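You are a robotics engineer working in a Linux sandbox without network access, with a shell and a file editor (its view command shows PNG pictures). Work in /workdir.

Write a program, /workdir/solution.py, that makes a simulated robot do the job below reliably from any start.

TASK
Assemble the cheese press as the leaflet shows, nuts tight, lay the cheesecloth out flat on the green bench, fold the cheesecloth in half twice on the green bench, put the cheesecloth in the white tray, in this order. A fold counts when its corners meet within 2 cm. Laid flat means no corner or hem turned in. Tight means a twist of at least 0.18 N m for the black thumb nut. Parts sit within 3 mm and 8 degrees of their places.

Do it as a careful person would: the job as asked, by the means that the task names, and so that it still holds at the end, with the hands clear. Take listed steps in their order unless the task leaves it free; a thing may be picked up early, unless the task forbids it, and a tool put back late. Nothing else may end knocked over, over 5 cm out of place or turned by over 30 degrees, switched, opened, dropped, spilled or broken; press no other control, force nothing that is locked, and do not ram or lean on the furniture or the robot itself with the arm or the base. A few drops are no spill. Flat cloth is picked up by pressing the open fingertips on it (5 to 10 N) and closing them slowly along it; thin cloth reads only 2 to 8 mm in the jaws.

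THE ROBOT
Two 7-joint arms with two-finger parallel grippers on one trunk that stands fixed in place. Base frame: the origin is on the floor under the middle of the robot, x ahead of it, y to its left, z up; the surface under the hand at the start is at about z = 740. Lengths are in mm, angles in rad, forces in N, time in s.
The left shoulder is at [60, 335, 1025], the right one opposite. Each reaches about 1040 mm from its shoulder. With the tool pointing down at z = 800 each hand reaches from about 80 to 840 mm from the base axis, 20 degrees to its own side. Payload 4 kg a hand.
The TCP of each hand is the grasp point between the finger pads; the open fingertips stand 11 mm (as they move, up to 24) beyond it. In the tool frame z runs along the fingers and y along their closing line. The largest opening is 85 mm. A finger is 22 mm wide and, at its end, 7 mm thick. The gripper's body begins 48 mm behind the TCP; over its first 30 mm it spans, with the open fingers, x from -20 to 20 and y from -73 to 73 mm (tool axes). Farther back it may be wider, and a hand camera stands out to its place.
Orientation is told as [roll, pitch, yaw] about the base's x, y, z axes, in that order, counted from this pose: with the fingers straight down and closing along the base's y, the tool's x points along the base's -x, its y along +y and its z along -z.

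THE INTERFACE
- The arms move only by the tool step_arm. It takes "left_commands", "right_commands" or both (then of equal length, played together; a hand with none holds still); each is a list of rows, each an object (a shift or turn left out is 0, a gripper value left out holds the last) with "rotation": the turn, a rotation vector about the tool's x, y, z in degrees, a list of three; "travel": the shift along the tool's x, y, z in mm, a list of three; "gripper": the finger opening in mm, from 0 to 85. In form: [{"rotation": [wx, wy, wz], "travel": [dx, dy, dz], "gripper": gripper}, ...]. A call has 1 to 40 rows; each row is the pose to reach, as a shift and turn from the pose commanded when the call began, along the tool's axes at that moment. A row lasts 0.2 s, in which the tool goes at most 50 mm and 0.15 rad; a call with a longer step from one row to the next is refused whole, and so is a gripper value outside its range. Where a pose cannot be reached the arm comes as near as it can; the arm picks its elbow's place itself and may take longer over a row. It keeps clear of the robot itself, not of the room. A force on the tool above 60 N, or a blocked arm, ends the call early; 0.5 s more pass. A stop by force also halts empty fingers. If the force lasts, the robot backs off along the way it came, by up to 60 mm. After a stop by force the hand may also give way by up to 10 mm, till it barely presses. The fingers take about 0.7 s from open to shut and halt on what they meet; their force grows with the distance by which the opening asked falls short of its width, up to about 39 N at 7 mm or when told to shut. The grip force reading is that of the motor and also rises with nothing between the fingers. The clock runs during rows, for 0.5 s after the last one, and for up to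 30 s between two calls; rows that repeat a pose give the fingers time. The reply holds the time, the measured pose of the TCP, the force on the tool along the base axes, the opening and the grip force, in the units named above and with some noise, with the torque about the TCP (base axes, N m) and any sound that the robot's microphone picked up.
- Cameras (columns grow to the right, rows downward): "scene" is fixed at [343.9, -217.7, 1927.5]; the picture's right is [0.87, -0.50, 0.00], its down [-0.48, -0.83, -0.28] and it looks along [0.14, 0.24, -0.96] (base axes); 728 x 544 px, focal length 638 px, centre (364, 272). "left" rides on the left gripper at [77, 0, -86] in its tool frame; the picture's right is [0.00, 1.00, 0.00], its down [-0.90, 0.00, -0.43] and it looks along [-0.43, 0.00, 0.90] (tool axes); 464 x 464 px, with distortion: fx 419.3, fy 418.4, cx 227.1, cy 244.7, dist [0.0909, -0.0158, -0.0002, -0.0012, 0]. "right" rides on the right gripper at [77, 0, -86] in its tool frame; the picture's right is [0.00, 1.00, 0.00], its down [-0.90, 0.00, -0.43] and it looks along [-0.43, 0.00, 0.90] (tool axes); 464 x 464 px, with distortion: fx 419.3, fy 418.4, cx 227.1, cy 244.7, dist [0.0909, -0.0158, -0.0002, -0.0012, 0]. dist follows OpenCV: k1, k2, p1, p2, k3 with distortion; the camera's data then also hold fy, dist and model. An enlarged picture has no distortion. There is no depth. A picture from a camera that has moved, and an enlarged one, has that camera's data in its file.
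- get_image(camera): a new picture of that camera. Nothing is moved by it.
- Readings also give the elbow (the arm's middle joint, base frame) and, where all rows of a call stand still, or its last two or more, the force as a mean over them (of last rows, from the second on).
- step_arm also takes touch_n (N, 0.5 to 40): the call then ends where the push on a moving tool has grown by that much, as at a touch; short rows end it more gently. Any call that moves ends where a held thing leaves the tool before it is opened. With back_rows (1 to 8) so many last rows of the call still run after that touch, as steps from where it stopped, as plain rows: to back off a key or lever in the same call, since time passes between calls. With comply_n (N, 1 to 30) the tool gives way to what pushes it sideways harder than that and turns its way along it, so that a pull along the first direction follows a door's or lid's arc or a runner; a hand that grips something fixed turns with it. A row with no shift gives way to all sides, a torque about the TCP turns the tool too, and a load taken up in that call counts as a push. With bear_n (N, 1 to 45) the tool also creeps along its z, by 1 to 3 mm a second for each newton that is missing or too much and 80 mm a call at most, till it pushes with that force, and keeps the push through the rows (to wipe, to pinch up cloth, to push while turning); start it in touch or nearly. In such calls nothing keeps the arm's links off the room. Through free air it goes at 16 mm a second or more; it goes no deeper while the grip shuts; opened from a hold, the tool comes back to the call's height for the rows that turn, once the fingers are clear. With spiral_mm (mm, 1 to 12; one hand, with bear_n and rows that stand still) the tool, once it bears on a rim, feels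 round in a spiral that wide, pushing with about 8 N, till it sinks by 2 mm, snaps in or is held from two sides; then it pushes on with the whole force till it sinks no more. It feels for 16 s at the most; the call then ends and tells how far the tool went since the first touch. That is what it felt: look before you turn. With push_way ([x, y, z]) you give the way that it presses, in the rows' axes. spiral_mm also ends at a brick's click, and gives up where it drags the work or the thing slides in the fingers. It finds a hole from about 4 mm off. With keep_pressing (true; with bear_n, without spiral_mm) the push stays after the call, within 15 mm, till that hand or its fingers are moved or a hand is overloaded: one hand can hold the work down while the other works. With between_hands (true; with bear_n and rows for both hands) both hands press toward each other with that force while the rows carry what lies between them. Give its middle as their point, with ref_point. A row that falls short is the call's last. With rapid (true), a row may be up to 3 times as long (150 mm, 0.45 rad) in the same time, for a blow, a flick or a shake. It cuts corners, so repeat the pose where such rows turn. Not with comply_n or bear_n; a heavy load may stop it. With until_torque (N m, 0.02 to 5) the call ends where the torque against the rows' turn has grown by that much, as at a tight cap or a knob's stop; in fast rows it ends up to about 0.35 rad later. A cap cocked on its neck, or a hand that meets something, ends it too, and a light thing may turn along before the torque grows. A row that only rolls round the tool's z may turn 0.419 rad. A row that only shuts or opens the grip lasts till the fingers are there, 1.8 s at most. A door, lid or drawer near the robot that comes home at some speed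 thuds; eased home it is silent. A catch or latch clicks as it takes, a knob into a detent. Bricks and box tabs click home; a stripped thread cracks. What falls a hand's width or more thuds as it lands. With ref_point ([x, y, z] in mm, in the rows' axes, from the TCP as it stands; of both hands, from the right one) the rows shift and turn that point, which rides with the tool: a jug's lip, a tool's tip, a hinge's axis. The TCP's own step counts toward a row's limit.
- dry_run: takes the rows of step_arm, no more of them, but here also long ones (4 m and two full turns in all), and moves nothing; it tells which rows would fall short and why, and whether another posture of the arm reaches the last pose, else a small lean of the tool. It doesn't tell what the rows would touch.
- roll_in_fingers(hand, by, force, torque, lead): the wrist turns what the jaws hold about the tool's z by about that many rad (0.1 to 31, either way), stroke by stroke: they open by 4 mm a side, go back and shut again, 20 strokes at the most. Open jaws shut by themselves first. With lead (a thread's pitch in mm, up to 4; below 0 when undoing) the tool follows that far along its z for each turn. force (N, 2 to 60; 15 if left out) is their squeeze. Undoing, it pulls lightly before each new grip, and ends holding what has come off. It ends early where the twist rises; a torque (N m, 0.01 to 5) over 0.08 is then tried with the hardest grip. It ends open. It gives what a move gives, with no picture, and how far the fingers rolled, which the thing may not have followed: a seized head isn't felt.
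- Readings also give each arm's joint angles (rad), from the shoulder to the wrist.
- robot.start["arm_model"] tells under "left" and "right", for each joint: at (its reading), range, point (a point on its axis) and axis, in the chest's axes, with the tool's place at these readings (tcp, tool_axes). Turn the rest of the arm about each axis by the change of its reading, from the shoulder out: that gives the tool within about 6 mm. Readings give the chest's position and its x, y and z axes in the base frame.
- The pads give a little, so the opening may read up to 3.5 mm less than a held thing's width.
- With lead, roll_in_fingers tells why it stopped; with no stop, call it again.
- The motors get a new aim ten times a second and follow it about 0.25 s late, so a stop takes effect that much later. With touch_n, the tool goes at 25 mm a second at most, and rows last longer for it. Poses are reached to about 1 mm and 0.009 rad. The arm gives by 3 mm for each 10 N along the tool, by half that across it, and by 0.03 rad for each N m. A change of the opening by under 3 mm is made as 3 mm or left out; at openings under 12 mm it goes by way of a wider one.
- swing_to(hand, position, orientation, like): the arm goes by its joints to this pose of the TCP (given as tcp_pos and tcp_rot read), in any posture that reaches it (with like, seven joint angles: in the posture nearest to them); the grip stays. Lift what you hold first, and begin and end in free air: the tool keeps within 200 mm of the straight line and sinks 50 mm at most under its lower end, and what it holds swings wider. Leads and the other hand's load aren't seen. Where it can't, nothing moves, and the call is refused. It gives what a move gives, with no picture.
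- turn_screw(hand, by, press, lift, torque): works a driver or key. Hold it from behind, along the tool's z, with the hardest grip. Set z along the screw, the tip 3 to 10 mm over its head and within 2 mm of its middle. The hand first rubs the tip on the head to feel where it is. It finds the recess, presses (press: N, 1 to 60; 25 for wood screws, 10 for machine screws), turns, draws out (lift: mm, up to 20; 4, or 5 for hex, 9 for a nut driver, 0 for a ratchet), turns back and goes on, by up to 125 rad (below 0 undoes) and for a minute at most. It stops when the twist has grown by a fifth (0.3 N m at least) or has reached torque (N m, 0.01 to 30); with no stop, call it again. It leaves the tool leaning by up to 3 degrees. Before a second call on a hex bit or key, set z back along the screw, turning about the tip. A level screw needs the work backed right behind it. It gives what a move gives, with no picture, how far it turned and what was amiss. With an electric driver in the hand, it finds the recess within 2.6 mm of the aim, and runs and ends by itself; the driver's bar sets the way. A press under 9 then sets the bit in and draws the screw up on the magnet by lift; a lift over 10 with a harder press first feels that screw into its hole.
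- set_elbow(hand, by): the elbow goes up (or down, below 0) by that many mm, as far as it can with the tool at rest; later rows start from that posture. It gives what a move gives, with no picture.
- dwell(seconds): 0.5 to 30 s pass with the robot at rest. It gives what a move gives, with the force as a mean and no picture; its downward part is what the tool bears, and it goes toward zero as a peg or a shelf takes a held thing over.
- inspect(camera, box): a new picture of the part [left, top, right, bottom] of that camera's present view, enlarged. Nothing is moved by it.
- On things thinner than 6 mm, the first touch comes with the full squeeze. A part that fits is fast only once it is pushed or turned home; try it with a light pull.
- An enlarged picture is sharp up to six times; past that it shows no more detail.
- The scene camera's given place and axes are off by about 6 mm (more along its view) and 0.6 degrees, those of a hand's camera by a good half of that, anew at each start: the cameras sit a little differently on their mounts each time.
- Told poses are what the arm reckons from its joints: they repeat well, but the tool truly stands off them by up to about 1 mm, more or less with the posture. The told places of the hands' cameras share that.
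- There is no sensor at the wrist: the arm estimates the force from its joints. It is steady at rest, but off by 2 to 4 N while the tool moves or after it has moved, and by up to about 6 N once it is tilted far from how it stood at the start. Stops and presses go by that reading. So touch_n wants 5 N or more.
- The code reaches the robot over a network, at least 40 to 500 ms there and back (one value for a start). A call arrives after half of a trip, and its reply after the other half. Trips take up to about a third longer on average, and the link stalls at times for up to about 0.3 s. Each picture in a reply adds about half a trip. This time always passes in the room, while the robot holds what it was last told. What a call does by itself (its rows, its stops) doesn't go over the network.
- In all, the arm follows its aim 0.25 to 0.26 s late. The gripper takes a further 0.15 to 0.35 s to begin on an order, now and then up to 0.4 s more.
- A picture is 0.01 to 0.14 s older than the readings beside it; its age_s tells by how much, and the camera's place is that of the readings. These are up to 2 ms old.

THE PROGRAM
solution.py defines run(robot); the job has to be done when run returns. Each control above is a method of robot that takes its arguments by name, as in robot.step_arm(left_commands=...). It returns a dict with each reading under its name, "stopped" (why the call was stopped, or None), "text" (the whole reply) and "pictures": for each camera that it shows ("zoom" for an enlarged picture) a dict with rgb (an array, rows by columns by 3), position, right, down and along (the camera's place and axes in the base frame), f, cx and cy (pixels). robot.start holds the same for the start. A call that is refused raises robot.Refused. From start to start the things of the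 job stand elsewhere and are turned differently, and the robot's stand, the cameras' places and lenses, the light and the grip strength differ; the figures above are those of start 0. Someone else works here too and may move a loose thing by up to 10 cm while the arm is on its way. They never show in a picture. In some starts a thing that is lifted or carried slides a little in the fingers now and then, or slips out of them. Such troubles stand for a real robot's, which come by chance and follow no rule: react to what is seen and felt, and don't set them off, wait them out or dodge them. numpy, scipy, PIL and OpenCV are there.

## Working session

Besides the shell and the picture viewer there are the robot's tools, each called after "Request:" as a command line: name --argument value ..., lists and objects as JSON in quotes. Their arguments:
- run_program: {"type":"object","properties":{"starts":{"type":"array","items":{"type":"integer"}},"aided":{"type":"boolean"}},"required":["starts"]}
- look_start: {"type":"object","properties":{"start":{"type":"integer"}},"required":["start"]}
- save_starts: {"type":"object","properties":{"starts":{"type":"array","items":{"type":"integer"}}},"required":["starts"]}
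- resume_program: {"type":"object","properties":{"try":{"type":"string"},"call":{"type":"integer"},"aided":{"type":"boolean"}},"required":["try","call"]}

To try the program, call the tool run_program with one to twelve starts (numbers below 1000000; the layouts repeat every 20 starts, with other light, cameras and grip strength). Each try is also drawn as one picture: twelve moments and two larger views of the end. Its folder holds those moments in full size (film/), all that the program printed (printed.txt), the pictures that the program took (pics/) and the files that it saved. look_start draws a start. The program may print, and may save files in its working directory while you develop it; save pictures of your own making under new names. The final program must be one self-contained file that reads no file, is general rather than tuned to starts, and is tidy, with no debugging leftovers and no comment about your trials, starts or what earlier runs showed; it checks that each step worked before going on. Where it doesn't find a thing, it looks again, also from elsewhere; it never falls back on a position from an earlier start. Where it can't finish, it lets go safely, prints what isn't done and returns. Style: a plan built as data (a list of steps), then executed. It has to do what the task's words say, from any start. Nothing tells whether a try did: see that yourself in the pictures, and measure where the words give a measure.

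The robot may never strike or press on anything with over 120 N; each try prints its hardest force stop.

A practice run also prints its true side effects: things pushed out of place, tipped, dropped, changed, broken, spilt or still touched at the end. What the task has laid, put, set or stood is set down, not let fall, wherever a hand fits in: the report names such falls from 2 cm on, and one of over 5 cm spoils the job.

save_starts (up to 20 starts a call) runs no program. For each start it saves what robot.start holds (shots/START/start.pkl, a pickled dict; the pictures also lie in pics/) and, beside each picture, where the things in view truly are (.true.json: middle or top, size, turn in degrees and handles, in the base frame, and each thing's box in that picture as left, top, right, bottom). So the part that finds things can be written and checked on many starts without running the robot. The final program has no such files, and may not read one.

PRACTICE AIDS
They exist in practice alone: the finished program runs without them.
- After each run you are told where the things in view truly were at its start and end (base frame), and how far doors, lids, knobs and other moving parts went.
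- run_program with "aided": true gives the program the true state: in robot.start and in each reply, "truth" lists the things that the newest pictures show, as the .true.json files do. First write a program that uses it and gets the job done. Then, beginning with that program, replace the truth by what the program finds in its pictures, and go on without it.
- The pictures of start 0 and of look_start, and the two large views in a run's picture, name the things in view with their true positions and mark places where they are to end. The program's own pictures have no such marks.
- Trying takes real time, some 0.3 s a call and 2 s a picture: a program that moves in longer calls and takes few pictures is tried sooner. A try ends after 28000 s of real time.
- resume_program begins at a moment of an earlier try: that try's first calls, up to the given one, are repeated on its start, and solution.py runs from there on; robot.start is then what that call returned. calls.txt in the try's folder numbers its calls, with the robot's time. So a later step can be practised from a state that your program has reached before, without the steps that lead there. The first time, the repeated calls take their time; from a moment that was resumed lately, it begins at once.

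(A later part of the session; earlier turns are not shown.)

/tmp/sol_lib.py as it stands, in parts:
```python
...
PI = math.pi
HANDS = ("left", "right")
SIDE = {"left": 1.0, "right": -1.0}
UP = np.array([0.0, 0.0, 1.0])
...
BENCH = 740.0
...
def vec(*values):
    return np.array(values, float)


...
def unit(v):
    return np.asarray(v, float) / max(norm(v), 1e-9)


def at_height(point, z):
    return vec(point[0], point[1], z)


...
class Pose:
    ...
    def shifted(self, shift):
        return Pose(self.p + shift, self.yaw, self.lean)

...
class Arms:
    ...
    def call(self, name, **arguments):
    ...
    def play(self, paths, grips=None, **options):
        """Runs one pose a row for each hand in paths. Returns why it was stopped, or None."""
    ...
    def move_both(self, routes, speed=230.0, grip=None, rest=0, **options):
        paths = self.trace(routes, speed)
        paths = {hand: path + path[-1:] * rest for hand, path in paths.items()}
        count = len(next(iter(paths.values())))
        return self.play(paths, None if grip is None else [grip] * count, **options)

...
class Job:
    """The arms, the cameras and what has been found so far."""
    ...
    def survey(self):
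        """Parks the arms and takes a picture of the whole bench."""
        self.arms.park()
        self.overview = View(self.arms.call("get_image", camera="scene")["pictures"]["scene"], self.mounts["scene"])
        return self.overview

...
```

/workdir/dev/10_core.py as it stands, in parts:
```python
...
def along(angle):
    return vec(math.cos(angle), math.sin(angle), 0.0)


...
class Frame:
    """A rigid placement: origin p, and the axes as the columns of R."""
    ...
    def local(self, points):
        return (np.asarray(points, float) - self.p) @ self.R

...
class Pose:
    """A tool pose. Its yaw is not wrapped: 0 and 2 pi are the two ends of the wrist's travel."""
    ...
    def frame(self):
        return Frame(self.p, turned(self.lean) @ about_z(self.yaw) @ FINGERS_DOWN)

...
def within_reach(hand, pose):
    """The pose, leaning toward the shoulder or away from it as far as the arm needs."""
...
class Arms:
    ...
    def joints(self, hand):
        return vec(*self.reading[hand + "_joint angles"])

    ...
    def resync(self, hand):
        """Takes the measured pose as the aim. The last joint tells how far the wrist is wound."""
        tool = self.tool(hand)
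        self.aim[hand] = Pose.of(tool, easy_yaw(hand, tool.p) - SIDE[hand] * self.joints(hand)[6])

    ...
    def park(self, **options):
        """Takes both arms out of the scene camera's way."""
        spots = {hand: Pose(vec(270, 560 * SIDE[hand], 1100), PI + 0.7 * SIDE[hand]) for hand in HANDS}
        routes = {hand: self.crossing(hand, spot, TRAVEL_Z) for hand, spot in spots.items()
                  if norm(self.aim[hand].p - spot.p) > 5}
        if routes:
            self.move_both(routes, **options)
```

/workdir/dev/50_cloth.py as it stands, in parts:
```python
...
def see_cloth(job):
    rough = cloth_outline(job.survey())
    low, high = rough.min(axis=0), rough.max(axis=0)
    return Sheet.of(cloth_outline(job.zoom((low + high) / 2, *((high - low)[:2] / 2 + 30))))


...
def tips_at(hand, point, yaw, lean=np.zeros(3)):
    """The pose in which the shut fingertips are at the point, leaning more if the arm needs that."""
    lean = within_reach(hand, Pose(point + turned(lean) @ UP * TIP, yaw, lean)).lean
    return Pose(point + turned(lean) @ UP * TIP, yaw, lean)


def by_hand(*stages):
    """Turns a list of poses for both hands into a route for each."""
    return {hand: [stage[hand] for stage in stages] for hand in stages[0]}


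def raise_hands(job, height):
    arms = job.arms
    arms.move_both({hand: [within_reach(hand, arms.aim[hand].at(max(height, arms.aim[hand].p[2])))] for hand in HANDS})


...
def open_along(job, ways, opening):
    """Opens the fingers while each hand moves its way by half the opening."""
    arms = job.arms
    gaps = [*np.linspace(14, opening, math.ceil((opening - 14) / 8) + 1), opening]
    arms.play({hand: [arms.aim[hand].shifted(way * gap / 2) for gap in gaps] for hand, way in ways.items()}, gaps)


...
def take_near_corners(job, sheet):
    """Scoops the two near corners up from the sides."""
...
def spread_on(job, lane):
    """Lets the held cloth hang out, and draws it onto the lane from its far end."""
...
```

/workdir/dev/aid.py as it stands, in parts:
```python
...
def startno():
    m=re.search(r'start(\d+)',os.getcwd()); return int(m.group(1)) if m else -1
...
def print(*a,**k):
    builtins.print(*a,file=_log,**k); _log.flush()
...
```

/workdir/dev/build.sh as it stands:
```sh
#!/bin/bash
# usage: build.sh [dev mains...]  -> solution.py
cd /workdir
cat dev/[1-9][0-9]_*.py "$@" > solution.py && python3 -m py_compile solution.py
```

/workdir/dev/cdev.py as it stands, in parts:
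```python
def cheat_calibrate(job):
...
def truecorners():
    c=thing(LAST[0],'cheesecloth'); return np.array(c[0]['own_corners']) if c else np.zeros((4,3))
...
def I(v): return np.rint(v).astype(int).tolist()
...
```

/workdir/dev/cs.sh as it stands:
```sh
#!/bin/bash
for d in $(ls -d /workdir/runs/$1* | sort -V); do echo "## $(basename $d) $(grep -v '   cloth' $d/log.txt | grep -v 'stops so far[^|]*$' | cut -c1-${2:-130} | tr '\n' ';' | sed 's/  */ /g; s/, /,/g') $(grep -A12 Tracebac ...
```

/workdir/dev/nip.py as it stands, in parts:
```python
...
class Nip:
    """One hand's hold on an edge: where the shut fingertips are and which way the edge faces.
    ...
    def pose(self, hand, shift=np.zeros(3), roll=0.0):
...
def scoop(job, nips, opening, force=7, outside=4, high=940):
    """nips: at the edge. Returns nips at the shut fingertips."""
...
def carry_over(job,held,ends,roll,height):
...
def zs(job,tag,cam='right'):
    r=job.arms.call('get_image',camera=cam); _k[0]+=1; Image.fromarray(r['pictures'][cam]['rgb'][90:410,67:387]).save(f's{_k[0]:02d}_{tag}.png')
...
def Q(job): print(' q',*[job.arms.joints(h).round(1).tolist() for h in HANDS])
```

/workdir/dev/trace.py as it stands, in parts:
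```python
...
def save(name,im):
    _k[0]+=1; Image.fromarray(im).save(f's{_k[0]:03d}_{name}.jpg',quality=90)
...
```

Request:
run_program --starts '[35,55,75,95,115,135,155]' --aided true

```text
start 35: the program ran to its end; ended at 102 s after 54 calls; force stops 0; side effects: cloth tray was pushed out of place; picture: runs/029_start35/film.png
truly, at the start (base frame, mm): cheese press base middle [602.0, 333.0, 810.0], turned 13.0 degrees; cheese hoop middle [368.0, 473.0, 775.0], turned 126.0 degrees; wooden follower middle [390.0, 350.0, 784.0], turned -90.0 degrees; press bar middle [280.0, 410.0, 766.0], turned -90.0 degrees; black thumb nut middle [455.0, 239.0, 753.0], turned 79.0 degrees; black thumb nut middle [401.0, 242.0, 757.0], turned 103.0 degrees; cheesecloth middle [404.0, 48.0, 749.0], its own corners [[528.0, -50.0, 741.0], [552.0, 120.0, 741.0], [261.0, 140.0, 741.0], [279.0, -79.0, 741.0]], 58% lying open; green bench top [613.0, -70.0, 740.0], turned -90.0 degrees; cloth tray top [527.0, -281.0, 744.0], turned -94.0 degrees; white tray middle [527.0, -281.0, 755.0], turned -94.0 degrees; press parts board middle [350.0, 375.0, 748.0], turned -90.0 degrees; cheese press leaflet middle [881.0, 36.0, 873.0], turned -95.0 degrees
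truly, at the end (base frame, mm): cheese press base middle [602.0, 333.0, 810.0], turned 13.0 degrees; cheese hoop middle [368.0, 473.0, 775.0], turned 126.0 degrees; wooden follower middle [390.0, 350.0, 784.0], turned -90.0 degrees; press bar middle [280.0, 410.0, 766.0], turned -90.0 degrees; black thumb nut middle [455.0, 239.0, 753.0], turned 79.0 degrees; black thumb nut middle [401.0, 242.0, 757.0], turned 103.0 degrees; cheesecloth middle [599.0, -87.0, 745.0], its own corners [[665.0, -169.0, 741.0], [664.0, -162.0, 747.0], [675.0, -147.0, 748.0], [659.0, -140.0, 754.0]], 26% lying open; green bench top [613.0, -70.0, 740.0], turned -90.0 degrees; cloth tray top [506.0, -341.0, 744.0], turned -101.0 degrees; cheese press leaflet middle [881.0, 36.0, 873.0], turned -95.0 degrees; white tray middle [506.0, -341.0, 755.0], turned -101.0 degrees; brown shorts middle [606.0, -551.0, 772.0], its own corners (two of the hem, then the upper outer ends) [[562.0, -522.0, 741.0], [588.0, -602.0, 741.0], [624.0, -624.0, 755.0], [515.0, -529.0, 741.0]], the middle of its top edge [629.0, -629.0, 786.0], 20% lying open

start 55: the program ran to its end; ended at 119 s after 54 calls; force stops 0; side effects: none; picture: runs/029_start55/film.png
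truly, at the start (base frame, mm): cheese press base middle [602.0, 333.0, 810.0], turned 13.0 degrees; cheese hoop middle [368.0, 473.0, 775.0], turned 126.0 degrees; wooden follower middle [390.0, 350.0, 784.0], turned -90.0 degrees; press bar middle [280.0, 410.0, 766.0], turned -90.0 degrees; black thumb nut middle [455.0, 240.0, 753.0], turned 79.0 degrees; black thumb nut middle [401.0, 242.0, 757.0], turned 103.0 degrees; cheesecloth middle [404.0, 48.0, 749.0], its own corners [[528.0, -50.0, 741.0], [552.0, 120.0, 741.0], [261.0, 140.0, 741.0], [279.0, -79.0, 741.0]], 58% lying open; green bench top [613.0, -70.0, 740.0], turned -90.0 degrees; cloth tray top [527.0, -281.0, 744.0], turned -94.0 degrees; white tray middle [527.0, -281.0, 755.0], turned -94.0 degrees; press parts board middle [350.0, 375.0, 748.0], turned -90.0 degrees
truly, at the end (base frame, mm): cheese press base middle [602.0, 333.0, 810.0], turned 13.0 degrees; cheese hoop middle [368.0, 473.0, 775.0], turned 126.0 degrees; wooden follower middle [390.0, 350.0, 784.0], turned -90.0 degrees; press bar middle [280.0, 410.0, 766.0], turned -90.0 degrees; black thumb nut middle [455.0, 240.0, 753.0], turned 79.0 degrees; black thumb nut middle [401.0, 242.0, 757.0], turned 103.0 degrees; cheesecloth middle [557.0, -60.0, 746.0], its own corners [[635.0, -155.0, 741.0], [633.0, -134.0, 756.0], [636.0, -105.0, 743.0], [587.0, -134.0, 764.0]], 29% lying open; green bench top [613.0, -70.0, 740.0], turned -90.0 degrees; cloth tray top [518.0, -307.0, 744.0], turned -98.0 degrees; cheese press leaflet middle [881.0, 37.0, 873.0], turned -95.0 degrees; white tray middle [518.0, -307.0, 755.0], turned -98.0 degrees

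start 75: the program ran to its end; ended at 124 s after 61 calls; force stops 0; side effects: none; picture: runs/029_start75/film.png
truly, at the start (base frame, mm): cheese press base middle [602.0, 333.0, 810.0], turned 13.0 degrees; cheese hoop middle [368.0, 473.0, 775.0], turned 126.0 degrees; wooden follower middle [390.0, 350.0, 784.0], turned -90.0 degrees; press bar middle [280.0, 410.0, 766.0], turned -90.0 degrees; black thumb nut middle [455.0, 239.0, 753.0], turned 79.0 degrees; black thumb nut middle [401.0, 242.0, 757.0], turned 103.0 degrees; cheesecloth middle [404.0, 48.0, 749.0], its own corners [[528.0, -50.0, 741.0], [552.0, 120.0, 741.0], [261.0, 140.0, 741.0], [279.0, -79.0, 741.0]], 58% lying open; green bench top [613.0, -70.0, 740.0], turned -90.0 degrees; cloth tray top [527.0, -281.0, 744.0], turned -94.0 degrees; press parts board middle [350.0, 375.0, 748.0], turned -90.0 degrees; white tray middle [527.0, -281.0, 755.0], turned -94.0 degrees
truly, at the end (base frame, mm): cheese press base middle [602.0, 333.0, 810.0], turned 13.0 degrees; cheese hoop middle [368.0, 473.0, 775.0], turned 126.0 degrees; wooden follower middle [390.0, 350.0, 784.0], turned -90.0 degrees; press bar middle [280.0, 410.0, 766.0], turned -90.0 degrees; black thumb nut middle [455.0, 239.0, 753.0], turned 79.0 degrees; black thumb nut middle [401.0, 242.0, 757.0], turned 103.0 degrees; cheesecloth middle [523.0, -282.0, 754.0], its own corners [[511.0, -320.0, 745.0], [588.0, -215.0, 760.0], [474.0, -286.0, 749.0], [604.0, -245.0, 759.0]], 25% lying open; green bench top [613.0, -70.0, 740.0], turned -90.0 degrees; cloth tray top [522.0, -303.0, 744.0], turned -95.0 degrees; press parts board middle [350.0, 375.0, 748.0], turned -90.0 degrees

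start 95: the program ran to its end; ended at 151 s after 61 calls; force stops 0; side effects: none; picture: runs/029_start95/film.png
truly, at the start (base frame, mm): cheese press base middle [602.0, 333.0, 810.0], turned 13.0 degrees; cheese hoop middle [368.0, 473.0, 775.0], turned 126.0 degrees; wooden follower middle [390.0, 350.0, 784.0], turned -90.0 degrees; press bar middle [280.0, 410.0, 766.0], turned -90.0 degrees; black thumb nut middle [455.0, 240.0, 753.0], turned 79.0 degrees; black thumb nut middle [401.0, 242.0, 757.0], turned 103.0 degrees; cheesecloth middle [404.0, 48.0, 749.0], its own corners [[528.0, -50.0, 741.0], [552.0, 120.0, 741.0], [261.0, 140.0, 741.0], [279.0, -79.0, 741.0]], 58% lying open; green bench top [613.0, -70.0, 740.0], turned -90.0 degrees; cloth tray top [527.0, -281.0, 744.0], turned -94.0 degrees; press parts board middle [350.0, 375.0, 748.0], turned -90.0 degrees; white tray middle [527.0, -281.0, 755.0], turned -94.0 degrees
truly, at the end (base frame, mm): cheese press base middle [602.0, 333.0, 810.0], turned 13.0 degrees; cheese hoop middle [368.0, 473.0, 775.0], turned 126.0 degrees; wooden follower middle [390.0, 350.0, 784.0], turned -90.0 degrees; press bar middle [280.0, 410.0, 766.0], turned -90.0 degrees; black thumb nut middle [455.0, 240.0, 753.0], turned 79.0 degrees; black thumb nut middle [401.0, 242.0, 757.0], turned 103.0 degrees; cheesecloth middle [517.0, -268.0, 754.0], its own corners [[521.0, -197.0, 746.0], [545.0, -191.0, 751.0], [584.0, -201.0, 751.0], [592.0, -202.0, 757.0]], 24% lying open; green bench top [613.0, -70.0, 740.0], turned -90.0 degrees; cloth tray top [522.0, -302.0, 744.0], turned -95.0 degrees; press parts board middle [350.0, 375.0, 748.0], turned -90.0 degrees

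start 115: the program ran to its end; ended at 120 s after 61 calls; force stops 0; side effects: none; picture: runs/029_start115/film.png
truly, at the start (base frame, mm): cheese press base middle [602.0, 333.0, 810.0], turned 13.0 degrees; cheese hoop middle [368.0, 473.0, 775.0], turned 126.0 degrees; wooden follower middle [390.0, 350.0, 784.0], turned -90.0 degrees; press bar middle [280.0, 410.0, 766.0], turned -90.0 degrees; black thumb nut middle [455.0, 240.0, 753.0], turned 79.0 degrees; black thumb nut middle [401.0, 242.0, 757.0], turned 103.0 degrees; cheesecloth middle [404.0, 48.0, 749.0], its own corners [[528.0, -50.0, 741.0], [552.0, 120.0, 741.0], [261.0, 140.0, 741.0], [279.0, -79.0, 741.0]], 58% lying open; green bench top [613.0, -70.0, 740.0], turned -90.0 degrees; cloth tray top [527.0, -281.0, 744.0], turned -94.0 degrees; press parts board middle [350.0, 375.0, 748.0], turned -90.0 degrees; white tray middle [527.0, -281.0, 755.0], turned -94.0 degrees
truly, at the end (base frame, mm): cheese press base middle [602.0, 333.0, 810.0], turned 13.0 degrees; cheese hoop middle [368.0, 473.0, 775.0], turned 126.0 degrees; wooden follower middle [390.0, 350.0, 784.0], turned -90.0 degrees; press bar middle [280.0, 410.0, 766.0], turned -90.0 degrees; black thumb nut middle [455.0, 240.0, 753.0], turned 79.0 degrees; black thumb nut middle [401.0, 242.0, 757.0], turned 103.0 degrees; cheesecloth middle [537.0, -286.0, 752.0], its own corners [[614.0, -235.0, 745.0], [601.0, -219.0, 745.0], [583.0, -220.0, 745.0], [604.0, -226.0, 758.0]], 24% lying open; green bench top [613.0, -70.0, 740.0], turned -90.0 degrees; cloth tray top [521.0, -304.0, 744.0], turned -96.0 degrees; press parts board middle [350.0, 375.0, 748.0], turned -90.0 degrees

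start 135: the program ran to its end; ended at 132 s after 61 calls; force stops 0; side effects: none; picture: runs/029_start135/film.png
truly, at the start (base frame, mm): cheese press base middle [602.0, 333.0, 810.0], turned 13.0 degrees; cheese hoop middle [368.0, 473.0, 775.0], turned 126.0 degrees; wooden follower middle [390.0, 350.0, 784.0], turned -90.0 degrees; press bar middle [280.0, 410.0, 766.0], turned -90.0 degrees; black thumb nut middle [455.0, 239.0, 753.0], turned 79.0 degrees; black thumb nut middle [401.0, 242.0, 757.0], turned 103.0 degrees; cheesecloth middle [404.0, 48.0, 749.0], its own corners [[528.0, -50.0, 741.0], [552.0, 120.0, 741.0], [261.0, 140.0, 741.0], [279.0, -79.0, 741.0]], 58% lying open; green bench top [613.0, -70.0, 740.0], turned -90.0 degrees; cloth tray top [527.0, -281.0, 744.0], turned -94.0 degrees; press parts board middle [350.0, 375.0, 748.0], turned -90.0 degrees; white tray middle [527.0, -281.0, 755.0], turned -94.0 degrees
truly, at the end (base frame, mm): cheese press base middle [602.0, 333.0, 810.0], turned 13.0 degrees; cheese hoop middle [368.0, 473.0, 775.0], turned 126.0 degrees; wooden follower middle [390.0, 350.0, 784.0], turned -90.0 degrees; press bar middle [280.0, 410.0, 766.0], turned -90.0 degrees; black thumb nut middle [455.0, 239.0, 753.0], turned 79.0 degrees; black thumb nut middle [401.0, 242.0, 757.0], turned 103.0 degrees; cheesecloth middle [522.0, -284.0, 749.0], its own corners [[607.0, -205.0, 745.0], [589.0, -206.0, 749.0], [577.0, -219.0, 752.0], [610.0, -234.0, 760.0]], 26% lying open; green bench top [613.0, -70.0, 740.0], turned -90.0 degrees; cloth tray top [523.0, -300.0, 744.0], turned -95.0 degrees; press parts board middle [350.0, 375.0, 748.0], turned -90.0 degrees

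start 155: the program ran to its end; ended at 49 s after 24 calls; force stops 0; side effects: cheesecloth is still touched; picture: runs/029_start155/film.png
truly, at the start (base frame, mm): cheese press base middle [602.0, 333.0, 810.0], turned 13.0 degrees; cheese hoop middle [368.0, 473.0, 775.0], turned 126.0 degrees; wooden follower middle [390.0, 350.0, 784.0], turned -90.0 degrees; press bar middle [280.0, 410.0, 766.0], turned -90.0 degrees; black thumb nut middle [455.0, 239.0, 753.0], turned 79.0 degrees; black thumb nut middle [401.0, 242.0, 757.0], turned 103.0 degrees; cheesecloth middle [404.0, 48.0, 749.0], its own corners [[528.0, -50.0, 741.0], [552.0, 120.0, 741.0], [261.0, 140.0, 741.0], [279.0, -79.0, 741.0]], 58% lying open; green bench top [613.0, -70.0, 740.0], turned -90.0 degrees; cloth tray top [527.0, -281.0, 744.0], turned -94.0 degrees; press parts board middle [350.0, 375.0, 748.0], turned -90.0 degrees; white tray middle [527.0, -281.0, 755.0], turned -94.0 degrees
truly, at the end (base frame, mm): cheese press base middle [602.0, 333.0, 810.0], turned 13.0 degrees; cheese hoop middle [368.0, 473.0, 775.0], turned 126.0 degrees; wooden follower middle [390.0, 350.0, 784.0], turned -90.0 degrees; press bar middle [280.0, 410.0, 766.0], turned -90.0 degrees; black thumb nut middle [455.0, 239.0, 753.0], turned 79.0 degrees; black thumb nut middle [401.0, 242.0, 757.0], turned 103.0 degrees; cheesecloth middle [472.0, 35.0, 755.0], its own corners [[622.0, -129.0, 741.0], [619.0, 184.0, 741.0], [337.0, 152.0, 833.0], [317.0, -97.0, 741.0]], 88% lying open; green bench top [613.0, -70.0, 740.0], turned -90.0 degrees; cloth tray top [527.0, -281.0, 744.0], turned -94.0 degrees; press parts board middle [350.0, 375.0, 748.0], turned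 -90.0 degrees; cheese press leaflet middle [881.0, 36.0, 873.0], turned -95.0 degrees; white tray middle [527.0, -281.0, 755.0], turned -94.0 degrees
```

```bash
cd /workdir; dev/cs.sh 029 200; ls runs/029_start35
```

```text
## 029_start35 V 44 0 55 7 0; g 4.9 6.1; g 2.0 2.0;flat [161,-155,157,152,-160,145,-146,-152]; g 2.0 2.0; g 2.0 2.0;F1 [314,152] miss [-6,11,14] [1,28,18]; g 10.4 3.2; g 2.9 2.3; q [3.0,-1.4,1.8,1.4,1.2,1.0,0.5] [-0.2,1.0,-0.5,1.5,-0.1,0.7,1.5]; #45 step_arm: left hand out of reach,approached as far as the arm can: row 1 (row 1: joint 1 at its end (1 is at the shoulder); short by 7.0 mm and 0.0 rad); q [3.06,-1.49,1.66,0.98,1.21,1.23,0.7] [-0.09,1.07,-0.41,1.13,-0.05,0.94,1.51]; #46 step_arm: left hand out of reach,approached as far as the arm can: row 1 (row 1: joint 1 at its end (1 is at the shoulder); short by 10.0 mm and 0.0 rad); q [3.06,-1.48,1.57,0.97,1.25,1.3,0.68] [-0.09,1.01,-0.42,1.11,-0.06,1.01,1.49];F2 [153,156] SPREAD 30 x [-1,-2,9,-7] y [-14,-8,8,14] z [1,7,8,14]; #49 step_arm: left hand out of reach,approached as far as the arm can: row 3 (row 3: joint 1 at its end (1 is at the shoulder); short by 5.0 mm and 0.017 rad); q [3.06,-1.46,1.58,0.97,1.24,1.31,0.68] [-0.05,0.96,-0.31,1.13,-0.14,1.03,1.13]; #50 step_arm: left hand out of reach,approached as far as the arm can: row 4 (row 4: joint 1 at its end (1 is at the shoulder); short by 4.0 mm and 0.017 rad); q [3.06,-1.45,1.6,0.97,1.22,1.3,0.68] [0.02,0.94,-0.18,1.15,-0.23,1.03,0.67]; #51 step_arm: left hand out of reach,approached as far as the arm can: row 2 (row 2: joint 1 at its end (1 is at the shoulder); short by 0.0 mm and 0.0 rad); q [3.06,-1.46,1.61,0.97,1.22,1.3,0.69] [0.03,0.95,-0.18,1.16,-0.24,1.01,0.67]; g 0.0 0.0;TROUBLE the left hand does not hold the cloth; #53 step_arm: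 left hand out of reach,approached as far as the arm can: row 3 (row 3: joint 1 at its end (1 is at the shoulder); short by 25.0 mm and 0.0 rad); q [3.06,-1.31,1.58,0.99,1.13,1.39,0.63] [0.04,0.77,-0.18,1.14,-0.23,1.19,0.59]; 
## 029_start55 V 44 0.3 20 9 0.3; g 2.0 3.6; g 2.0 2.0;flat [161,-156,156,152,-160,143,-147,-153]; g 5.2 4.8; g 2.0 2.0;F1 [314,156] miss [-1,28,19] [1,31,19]; g 6.8 6.8; #38 step_arm: left hand out of reach,approached as far as the arm can: row 14 (row 14: joint 1 at its end (1 is at the shoulder); short by 6.0 mm and 0.017 rad); q [3.06,-1.51,1.58,0.96,1.03,1.51,0.73] [-0.22,1.07,-0.68,1.28,0.14,1.08,1.13]; g 4.8 2.0; #39 step_arm: left hand out of reach,approached as far as the arm can: row 1 (row 1: joint 1 at its end (1 is at the shoulder); short by 9.0 mm and 0.0 rad); q [3.06,-1.5,1.61,0.96,1.0,1.5,0.74] [-0.21,1.09,-0.68,1.25,0.14,1.09,1.14]; q [3.1,-1.5,1.6,1.0,1.0,1.5,0.7] [-0.2,1.1,-0.7,1.2,0.1,1.1,1.1]; #41 step_arm: left hand out of reach,approached as far as the arm can: row 1 (row 1: joint 1 at its end (1 is at the shoulder); short by 7.0 mm and 0.0 rad); q [3.06,-1.5,1.61,0.95,1.0,1.5,0.74] [-0.2,1.1,-0.68,1.22,0.14,1.11,1.14]; #43 step_arm: left hand out of reach,approached as far as the arm can: row 1 (row 1: joint 1 at its end (1 is at the shoulder); short by 9.0 mm and 0.0 rad); q [3.06,-1.5,1.61,0.95,1.0,1.5,0.74] [-0.2,1.12,-0.67,1.17,0.14,1.14,1.15]; #45 step_arm: left hand out of reach,approached as far as the arm can: row 1 (row 1: joint 1 at its end (1 is at the shoulder); short by 7.0 mm and 0.0 rad); q [3.06,-1.5,1.56,0.95,1.04,1.52,0.73] [-0.19,1.1,-0.68,1.15,0.14,1.17,1.15]; #46 step_arm: left hand out of reach,approached as far as the arm can: row 1 (row 1: joint 1 at its end (1 is at the shoulder); short by 20.0 mm and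 0.0 rad); q [3.06,-1.47,1.55,0.93,1.02,1.55,0.72] [-0.2,1.05,-0.69,1.12,0.12,1.25,1.13];F2 [150,150] SPREAD 64 x [28,25,-26,-28] y [-16,4,18,-6] z [1,15,36,12]; #49 step_arm: left hand out of reach,approached as far as the arm can: row 27 (row 27: joint 1 at its end (1 is at the shoulder); short by 12.0 mm and 0.0 rad); q [3.06,-1.31,1.69,1.07,1.1,1.35,0.63] [0.35,0.83,0.14,1.26,-0.35,1.03,-1.68]; #50 step_arm: left hand out of reach,approached as far as the arm can: row 2 (row 2: joint 1 at its end (1 is at the shoulder); short by 20.0 mm and 0.0 rad); q [3.06,-1.43,1.57,1.1,1.28,1.38,0.58] [0.34,0.89,0.13,1.31,-0.37,0.92,-1.64]; #51 step_arm: left hand out of reach,approached as far as the arm can: row 4 (row 4: joint 1 at its end (1 is at the shoulder); short by 0.0 mm and 0.0 rad); q [3.06,-1.43,1.58,1.11,1.29,1.36,0.56] [0.34,0.91,0.12,1.31,-0.37,0.9,-1.64]; g 0.0 0.0;TROUBLE the left hand does not hold the cloth; #53 step_arm: left hand out of reach,approached as far as the arm can: row 4 (row 4: joint 1 at its end (1 is at the shoulder); short by 23.0 mm and 0.0 rad); q [3.06,-1.23,1.61,1.11,1.1,1.42,0.56] [0.39,0.68,0.17,1.25,-0.33,1.17,-1.73]; 
## 029_start75 V 44 0.6 20 11 0.3; g 3.2 4.4; g 1.6 2.0;flat [159,-156,155,152,-161,142,-139,-132]; g 2.0 2.0; g 2.0 2.0;F1 [313,152] miss [1,35,14] [-17,46,3]; g 2.4 5.2; g 2.4 1.6; q [-0.0,1.5,-1.4,0.8,0.9,1.4,0.8] [-0.1,1.2,-0.6,1.1,0.1,1.2,1.3];F2 [149,156] SPREAD 159 x [34,32,-54,-12] y [-37,-30,96,-28] z [1,10,4,15]; g 2.4 7.6; g 2.0 2.4; q [-0.1,1.1,-1.4,1.3,0.9,1.3,0.4] [0.2,0.6,-0.2,1.4,-0.1,1.1,-1.8]; g 2.0 2.4;TRAY [160,145] SPREAD 136 x [-33,44,-70,60] y [-54,52,-20,22] z [5,20,9,19]; 
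## 029_start95 V 36 0.3 20 9 0.3; g 1.9 1.9; g 1.9 1.9;flat [162,-156,157,151,-160,143,-133,-157]; g 1.9 1.6; g 1.9 1.6;F1 [317,153] miss [-1,29,19] [1,24,22]; g 2.7 1.9; g 2.7 1.9; q [0.0,1.2,-0.8,1.0,0.3,1.1,0.8] [-0.2,1.2,-0.7,1.0,0.2,1.3,1.3];F2 [157,158] SPREAD 34 x [7,10,5,-22] y [-7,7,4,-5] z [1,4,3,20]; g 5.1 2.7; g 2.7 2.7; q [0.1,0.8,-0.9,1.4,0.4,1.0,0.7] [0.0,0.6,-0.4,1.5,-0.0,1.1,-1.8]; g 2.7 2.7;TRAY [158,141] SPREAD 71 x [-40,-16,24,32] y [1,7,-3,-4] z [6,11,11,17]; 
## 029_start115 V 36 0.6 20 11 0.35; g 2.9 4.8; g 2.4 1.9;flat [161,-154,157,153,-159,144,-147,-153]; g 4.1 1.9; g 1.9 1.9;F1 [315,153] miss [-3,19,18] [-1,31,19]; g 6.0 1.7; g 1.9 1.7; q [0.2,1.5,-1.5,0.4,0.9,1.7,1.0] [-0.1,1.2,-0.5,1.1,0.0,1.2,1.2]; #41 step_arm: left hand out of reach,approached as far as the arm can: row 5 (row 5: joint 4 at its end (1 is at the shoulder); short by 5.0 mm and 0.0 rad); q [0.33,1.56,-1.43,0.03,0.95,1.78,1.18] [-0.12,1.2,-0.52,0.94,0.01,1.3,1.24]; #43 step_arm: left hand out of reach,approached as far as the arm can: row 1 (row 1: joint 4 at its end (1 is at the shoulder); short by 9.0 mm and 0.0 rad); q [0.34,1.56,-1.43,0.02,0.95,1.78,1.18] [-0.11,1.22,-0.51,0.88,0.01,1.33,1.25];F2 [154,158] SPREAD 31 x [5,0,6,-12] y [-12,-5,19,-1] z [1,10,3,8]; g 11.3 3.1; g 10.8 2.9; q [-0.1,1.1,-1.4,1.2,1.0,1.4,0.5] [0.2,0.5,-0.1,1.5,-0.1,1.1,-1.8]; g 9.6 2.9;TRAY [157,144] SPREAD 34 x [14,0,-18,4] y [-10,6,5,-1] z [5,5,5,18]; 
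## 029_start135 V 44 0.3 55 9 0.2; g 2.0 2.0; g 2.0 2.0;flat [161,-156,156,153,-159,147,-146,-152]; g 2.0 2.0; g 2.0 2.0;F1 [314,154] miss [-2,28,20] [3,32,17]; g 3.6 2.4; g 3.2 2.4; q [0.6,1.1,0.5,1.0,-0.9,1.3,1.7] [-0.1,1.0,-0.4,1.3,-0.1,0.9,1.4];F2 [155,160] SPREAD 38 x [8,12,6,-26] y [-16,0,16,0] z [1,12,4,16]; g 4.8 4.1; g 2.7 3.6; q [0.4,1.0,0.0,0.7,-0.3,1.6,1.8] [0.4,0.6,0.1,1.4,-0.2,1.0,-2.3]; g 2.7 3.6;TRAY [156,158] SPREAD 36 x [11,-7,-19,14] y [11,10,-3,-18] z [5,9,12,20]; 
## 029_start155 V 28 0.45 20 9 0.3; g 2.1 2.1; g 1.7 2.1;flat [163,-154,156,151,-160,146,-141,-149]; g 2.1 0.0;TROUBLE the right hand does not hold the cloth; #23 step_arm: stopped in row 3 (right hand): the held thing left the tool; 
calls.txt
film
film.png
log.txt
pics
printed.txt
s01_z.png
s02_z.png
s03_f1.png
s04_f1.png
s05_f1.png
s06_z.png
s07_f2.png
s08_f2.png
s09_f2.png
s10_z.png
solution.py
```

```bash
cd /workdir; cat > dev/grid.py <<'E'
import sys,glob,os,numpy as np,cv2
from PIL import Image
run,pats,w=sys.argv[1],sys.argv[2].split(','),int(sys.argv[3]) if len(sys.argv)>3 else 220
only=sys.argv[4].split(',') if len(sys.argv)>4 else None
rows=[]
for d in sorted(glob.glob(f'/workdir/runs/{run}_start*'),key=lambda d:int(d.split('start')[1].split('_')[0])):
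    if only and d.split('start')[1] not in only: continue
    fs=sorted(f for p in pats for f in glob.glob(f'{d}/{p}'))
    ims=[cv2.resize(np.array(Image.open(f).convert('RGB')),(w,w),interpolation=cv2.INTER_AREA) for f in fs]
    if ims: cv2.putText(ims[0],d.split('start')[1],(3,18),0,.6,(255,0,255),2); rows.append(ims)
n=max(map(len,rows))
Image.fromarray(np.vstack([np.hstack(r+[np.zeros((w,w,3),np.uint8)]*(n-len(r))) for r in rows])).save('/workdir/v/a.png')
E
python3 dev/grid.py 029 's0[3-9]*,s10*' 230
```

```text
(no output)
```

View /workdir/v/a.png

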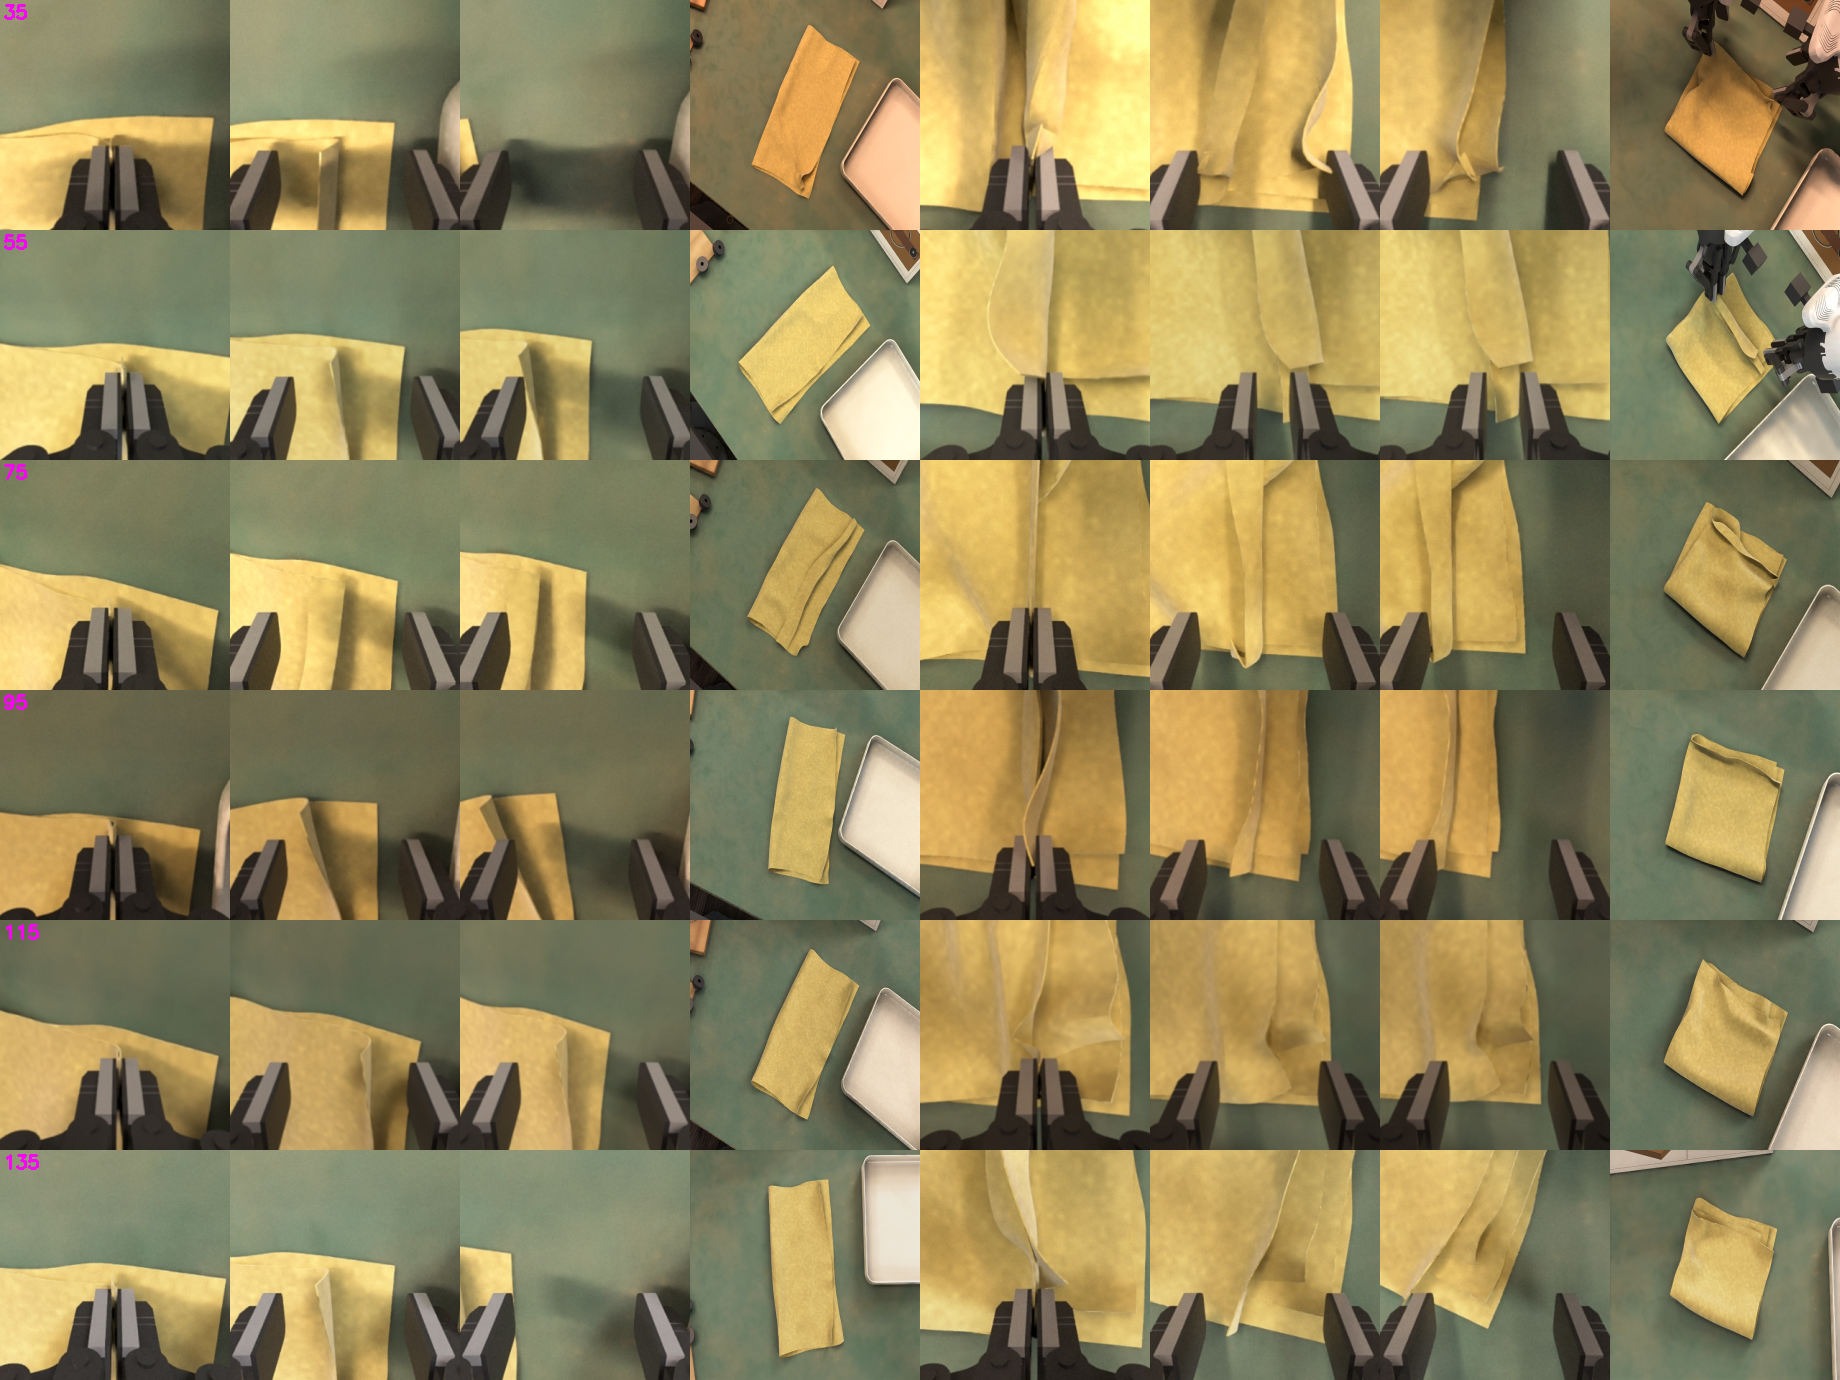

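```bash
cd /workdir; sed -n '26,36p' runs/029_start135/calls.txt; cat > dev/main_r1.py <<'E'
def KK(job,tag,cam='right'):
    zs(job,tag,cam); K=truecorners(); print(tag,I(K[1]-K[0]),I(K[2]-K[3]),'K0',I(K[0]),'K3',I(K[3]))
    return K
def run(robot):
    job=Job(robot); g=job.arms
    job.survey(); K=truecorners(); print(I(K))
    Y=unit(at_height(K[1]-K[0],0)); Y=vec(0,1,0); X=vec(1,0,0)
    P={'left':at_height(K[2]+X*10,BENCH),'right':at_height(K[1]-X*10,BENCH)}
    def st(y,z,x=0): return {h:tips_at(h,P[h]+Y*y+UP*z+X*x*SIDE[h],PI) for h in HANDS}
    g.move_both(by_hand(st(25,200),st(25,40),st(25,5)),grip=0); KK(job,'a')
    g.move_both(by_hand(st(-10,5)),speed=60); KK(job,'b')
    g.play({h:[g.aim[h]]*5 for h in HANDS},bear_n=8); KK(job,'c')
    g.move_both(by_hand(st(-10,45)),speed=60); KK(job,'d')
    g.call('dwell',seconds=3); KK(job,'d2')
    g.move_both(by_hand(st(25,45,60),st(25,5,60),st(-10,5,60)),speed=100)
    g.play({h:[g.aim[h]]*5 for h in HANDS},bear_n=8)
    g.move_both(by_hand(st(-10,45,60),st(-10,45)),speed=100); KK(job,'e')
    g.move_both(by_hand(st(25,45),st(25,4)),speed=100)
    g.play({h:[g.aim[h]]*3+[g.aim[h].shifted(-Y*d) for d in range(5,65,5)] for h in HANDS},bear_n=3)
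    g.move_both(by_hand(st(-35,45),st(-10,45)),speed=100); KK(job,'f')
    see_cloth(job)
E
dev/build.sh dev/aid.py dev/cdev.py dev/nip.py dev/main_r1.py
```

```text
26 58.9 s step_arm
27 59.1 s get_image
28 60.8 s step_arm
29 61.0 s get_image
30 62.5 s step_arm
31 67.8 s step_arm
32 68.0 s get_image
33 68.4 s inspect
34 74.2 s step_arm
35 75.7 s step_arm
36 77.2 s step_arm
```

Request:
resume_program --try "029_start135" --call 33 --aided true

```text
start 135: the program ran to its end; ended at 104 s after 23 calls; force stops 0; side effects: cloth tray was pushed out of place; picture: runs/030_start135/film.png
truly, at the start (base frame, mm): cheese press base middle [602.0, 333.0, 810.0], turned 13.0 degrees; cheese hoop middle [368.0, 473.0, 775.0], turned 126.0 degrees; wooden follower middle [390.0, 350.0, 784.0], turned -90.0 degrees; press bar middle [280.0, 410.0, 766.0], turned -90.0 degrees; black thumb nut middle [455.0, 239.0, 753.0], turned 79.0 degrees; black thumb nut middle [401.0, 242.0, 757.0], turned 103.0 degrees; cheesecloth middle [404.0, 48.0, 749.0], its own corners [[528.0, -50.0, 741.0], [552.0, 120.0, 741.0], [261.0, 140.0, 741.0], [279.0, -79.0, 741.0]], 58% lying open; green bench top [613.0, -70.0, 740.0], turned -90.0 degrees; cloth tray top [527.0, -281.0, 744.0], turned -94.0 degrees; press parts board middle [350.0, 375.0, 748.0], turned -90.0 degrees; white tray middle [527.0, -281.0, 755.0], turned -94.0 degrees
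truly, at the end (base frame, mm): cheese press base middle [602.0, 333.0, 810.0], turned 13.0 degrees; cheese hoop middle [368.0, 473.0, 775.0], turned 126.0 degrees; wooden follower middle [390.0, 350.0, 784.0], turned -90.0 degrees; press bar middle [280.0, 410.0, 766.0], turned -90.0 degrees; black thumb nut middle [455.0, 239.0, 753.0], turned 79.0 degrees; black thumb nut middle [401.0, 242.0, 757.0], turned 103.0 degrees; cheesecloth middle [478.0, -139.0, 743.0], its own corners [[627.0, -237.0, 741.0], [626.0, -222.0, 752.0], [323.0, -185.0, 753.0], [326.0, -210.0, 741.0]], 50% lying open; green bench top [613.0, -70.0, 740.0], turned -90.0 degrees; cloth tray top [510.0, -339.0, 744.0], turned -100.0 degrees; press parts board middle [350.0, 375.0, 748.0], turned -90.0 degrees
```

```bash
cd /workdir; ls runs | tail -2; dev/cs.sh 030 200; python3 dev/grid.py 030 's0*' 230
```

```text
029_start95
030_start135
## 030_start135 [[628,-153,741],[626,-125,761],[325,-96,758],[322,-128,741]];a [-2,28,20] [3,32,17] K0 [628,-153,741] K3 [322,-128,741];b [-2,13,5] [0,21,4] K0 [628,-153,741] K3 [322,-130,741];c [-2,13,1] [1,19,0] K0 [628,-153,740] K3 [322,-130,741];d [-1,17,11] [0,24,12] K0 [628,-153,741] K3 [322,-129,741];d2 [-1,17,11] [0,24,12] K0 [628,-153,741] K3 [322,-129,741];e [-1,17,12] [0,23,12] K0 [629,-181,741] K3 [320,-150,741];f [-1,15,11] [-3,25,12] K0 [627,-237,741] K3 [326,-210,741]; 
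```

View /workdir/v/a.png

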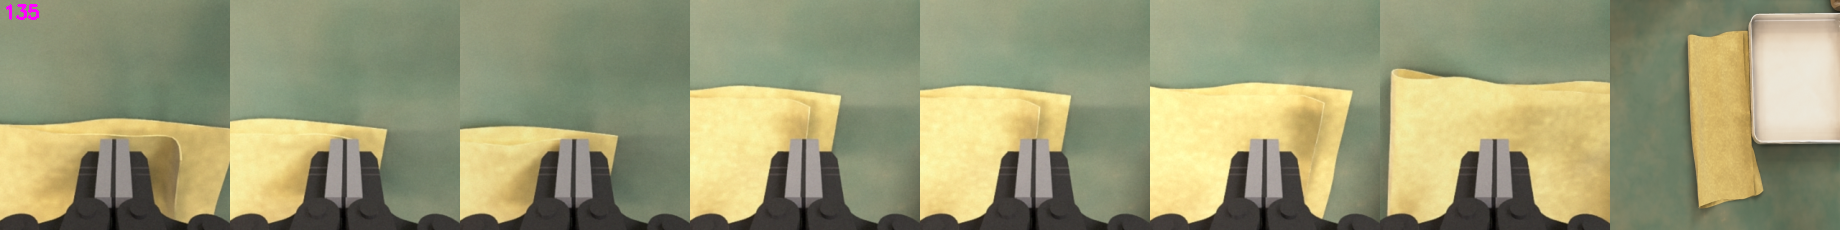

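```bash
cd /workdir; cat >> dev/nip.py <<'E'

def wipe_out(job,ends,opening,forward,tag,cam='right'):
    arms=job.arms
    ways={h:-along(n.out) for h,n in ends.items()}
    open_along(job,ways,opening); zs(job,tag,cam)
    arms.move_both({h:[arms.aim[h].shifted(ways[h]*forward)] for h in HANDS},speed=50)
    arms.play({h:[arms.aim[h]]*4 for h in HANDS},bear_n=5)
    arms.move_both({h:[within_reach(h,arms.aim[h].shifted(UP*30))] for h in HANDS},speed=100); zs(job,tag,cam)
def crimp(job,ends,tip,tag,cam='right',wide=32,narrow=20):
    arms=job.arms
    P={h:n.pose(h,-along(n.out)*(tip-wide/2-5)) for h,n in ends.items()}
    arms.move_both({h:[p.shifted(UP*z) for z in(30,10,4)] for h,p in P.items()},grip=wide,speed=80)
    arms.play({h:[arms.aim[h]]*4 for h in HANDS},bear_n=7)
    G=[*np.arange(wide-4,narrow-1,-4.),narrow,narrow]
    arms.play({h:[arms.aim[h]]*len(G) for h in HANDS},G,bear_n=7); zs(job,tag,cam)
    arms.move_both({h:[within_reach(h,arms.aim[h].shifted(UP*30))] for h in HANDS},speed=60); zs(job,tag,cam)
def fix_posture(job):
    g=job.arms
    for h in HANDS:
        q=g.joints(h)
        if q[1]<-0.2 or abs(q[0])>1.6:
            print(' posture',h,q.round(1).tolist()); r=g.reading
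            g.call('swing_to',hand=h,position=r[h+'_tcp_pos'],orientation=r[h+'_tcp_rot'],like=[-.6*SIDE[h],.3,0,1.4,0,1.4,0]); g.resync(h)
E
python3 - <<'E'
import re
p='/workdir/dev/10_core.py'; s=open(p).read()
s=s.replace("Pose(vec(270, 560 * SIDE[hand], 1100), PI + 0.7 * SIDE[hand])","Pose(vec(400, 620 * SIDE[hand], 1020), PI + 0.7 * SIDE[hand])")
open(p,'w').write(s)
E
cat > dev/main_c15.py <<'E'
def run(robot):
    job=Job(robot); g=job.arms; n=startno(); v=(n//20-1)%7
    mode,op,inset,cr=[('d',44,0,0),('d',36,0,1),('d',56,0,1),('d',44,0,1),('s',44,15,1),('s',44,45,1),('S',44,15,0)][v]
    print('V',mode,op,inset,cr)
    tray=cheat_calibrate(job)
    try:
        s=see_cloth(job)
        lane=Frame(vec(480,45,BENCH))
        take_near_corners(job,s); spread_on(job,lane)
        s=see_cloth(job); K=truecorners(); print('flat',I(s.frame.local(K)[:,:2].ravel())); Q(job); fix_posture(job)
        C=[at_height(c,BENCH) for c in s.corners]; X,Y=s.frame.R[:,0],s.frame.R[:,1]; o=s.frame.yaw+PI/2
        t=PI/4*(mode=='d'); back=op-14
        held=scoop(job,{'left':Nip(C[2]+X*inset,o+t,-1,0),'right':Nip(C[1]-X*inset,o-t,-1,-.2 if t==0 else 0)},op,high=900); zs(job,'a')
        if mode=='S':
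            def st(y,z): return {h:n.pose(h,Y*y+UP*z) for h,n in held.items()}
            g.move_both(by_hand(st(-5,20),st(-60,300),st(-60,300)),speed=130,rest=2)
            g.move_both(by_hand(st(20,290),st(-130,130),st(-170,110),st(-150,100),st(-60,20),st(-45,6)),speed=110,rest=1); zs(job,'b')
            open_along(job,dict.fromkeys(HANDS,Y),44); zs(job,'b'); raise_hands(job,830)
        else:
            ends={'left':Nip(C[3]+X*inset+along(o-t)*back,o-t,-1,0),'right':Nip(C[0]-X*inset+along(o+t)*back,o+t,-1,0)}
            carry_over(job,held,ends,0,6); zs(job,'b'); wipe_out(job,ends,op/2+6,op-8,'c')
            K=truecorners(); print('wiped',I(K[1]-K[0]),I(K[2]-K[3]))
            if cr: crimp(job,ends,op-4,'d')
        s=see_cloth(job); K=truecorners(); print('F1',I(s.size),'miss',I(K[1]-K[0]),I(K[2]-K[3]))
    except Trouble as t: print('TROUBLE',t); job.survey()
E
dev/build.sh dev/aid.py dev/cdev.py dev/nip.py dev/main_c15.py
```

```text
(no output)
```

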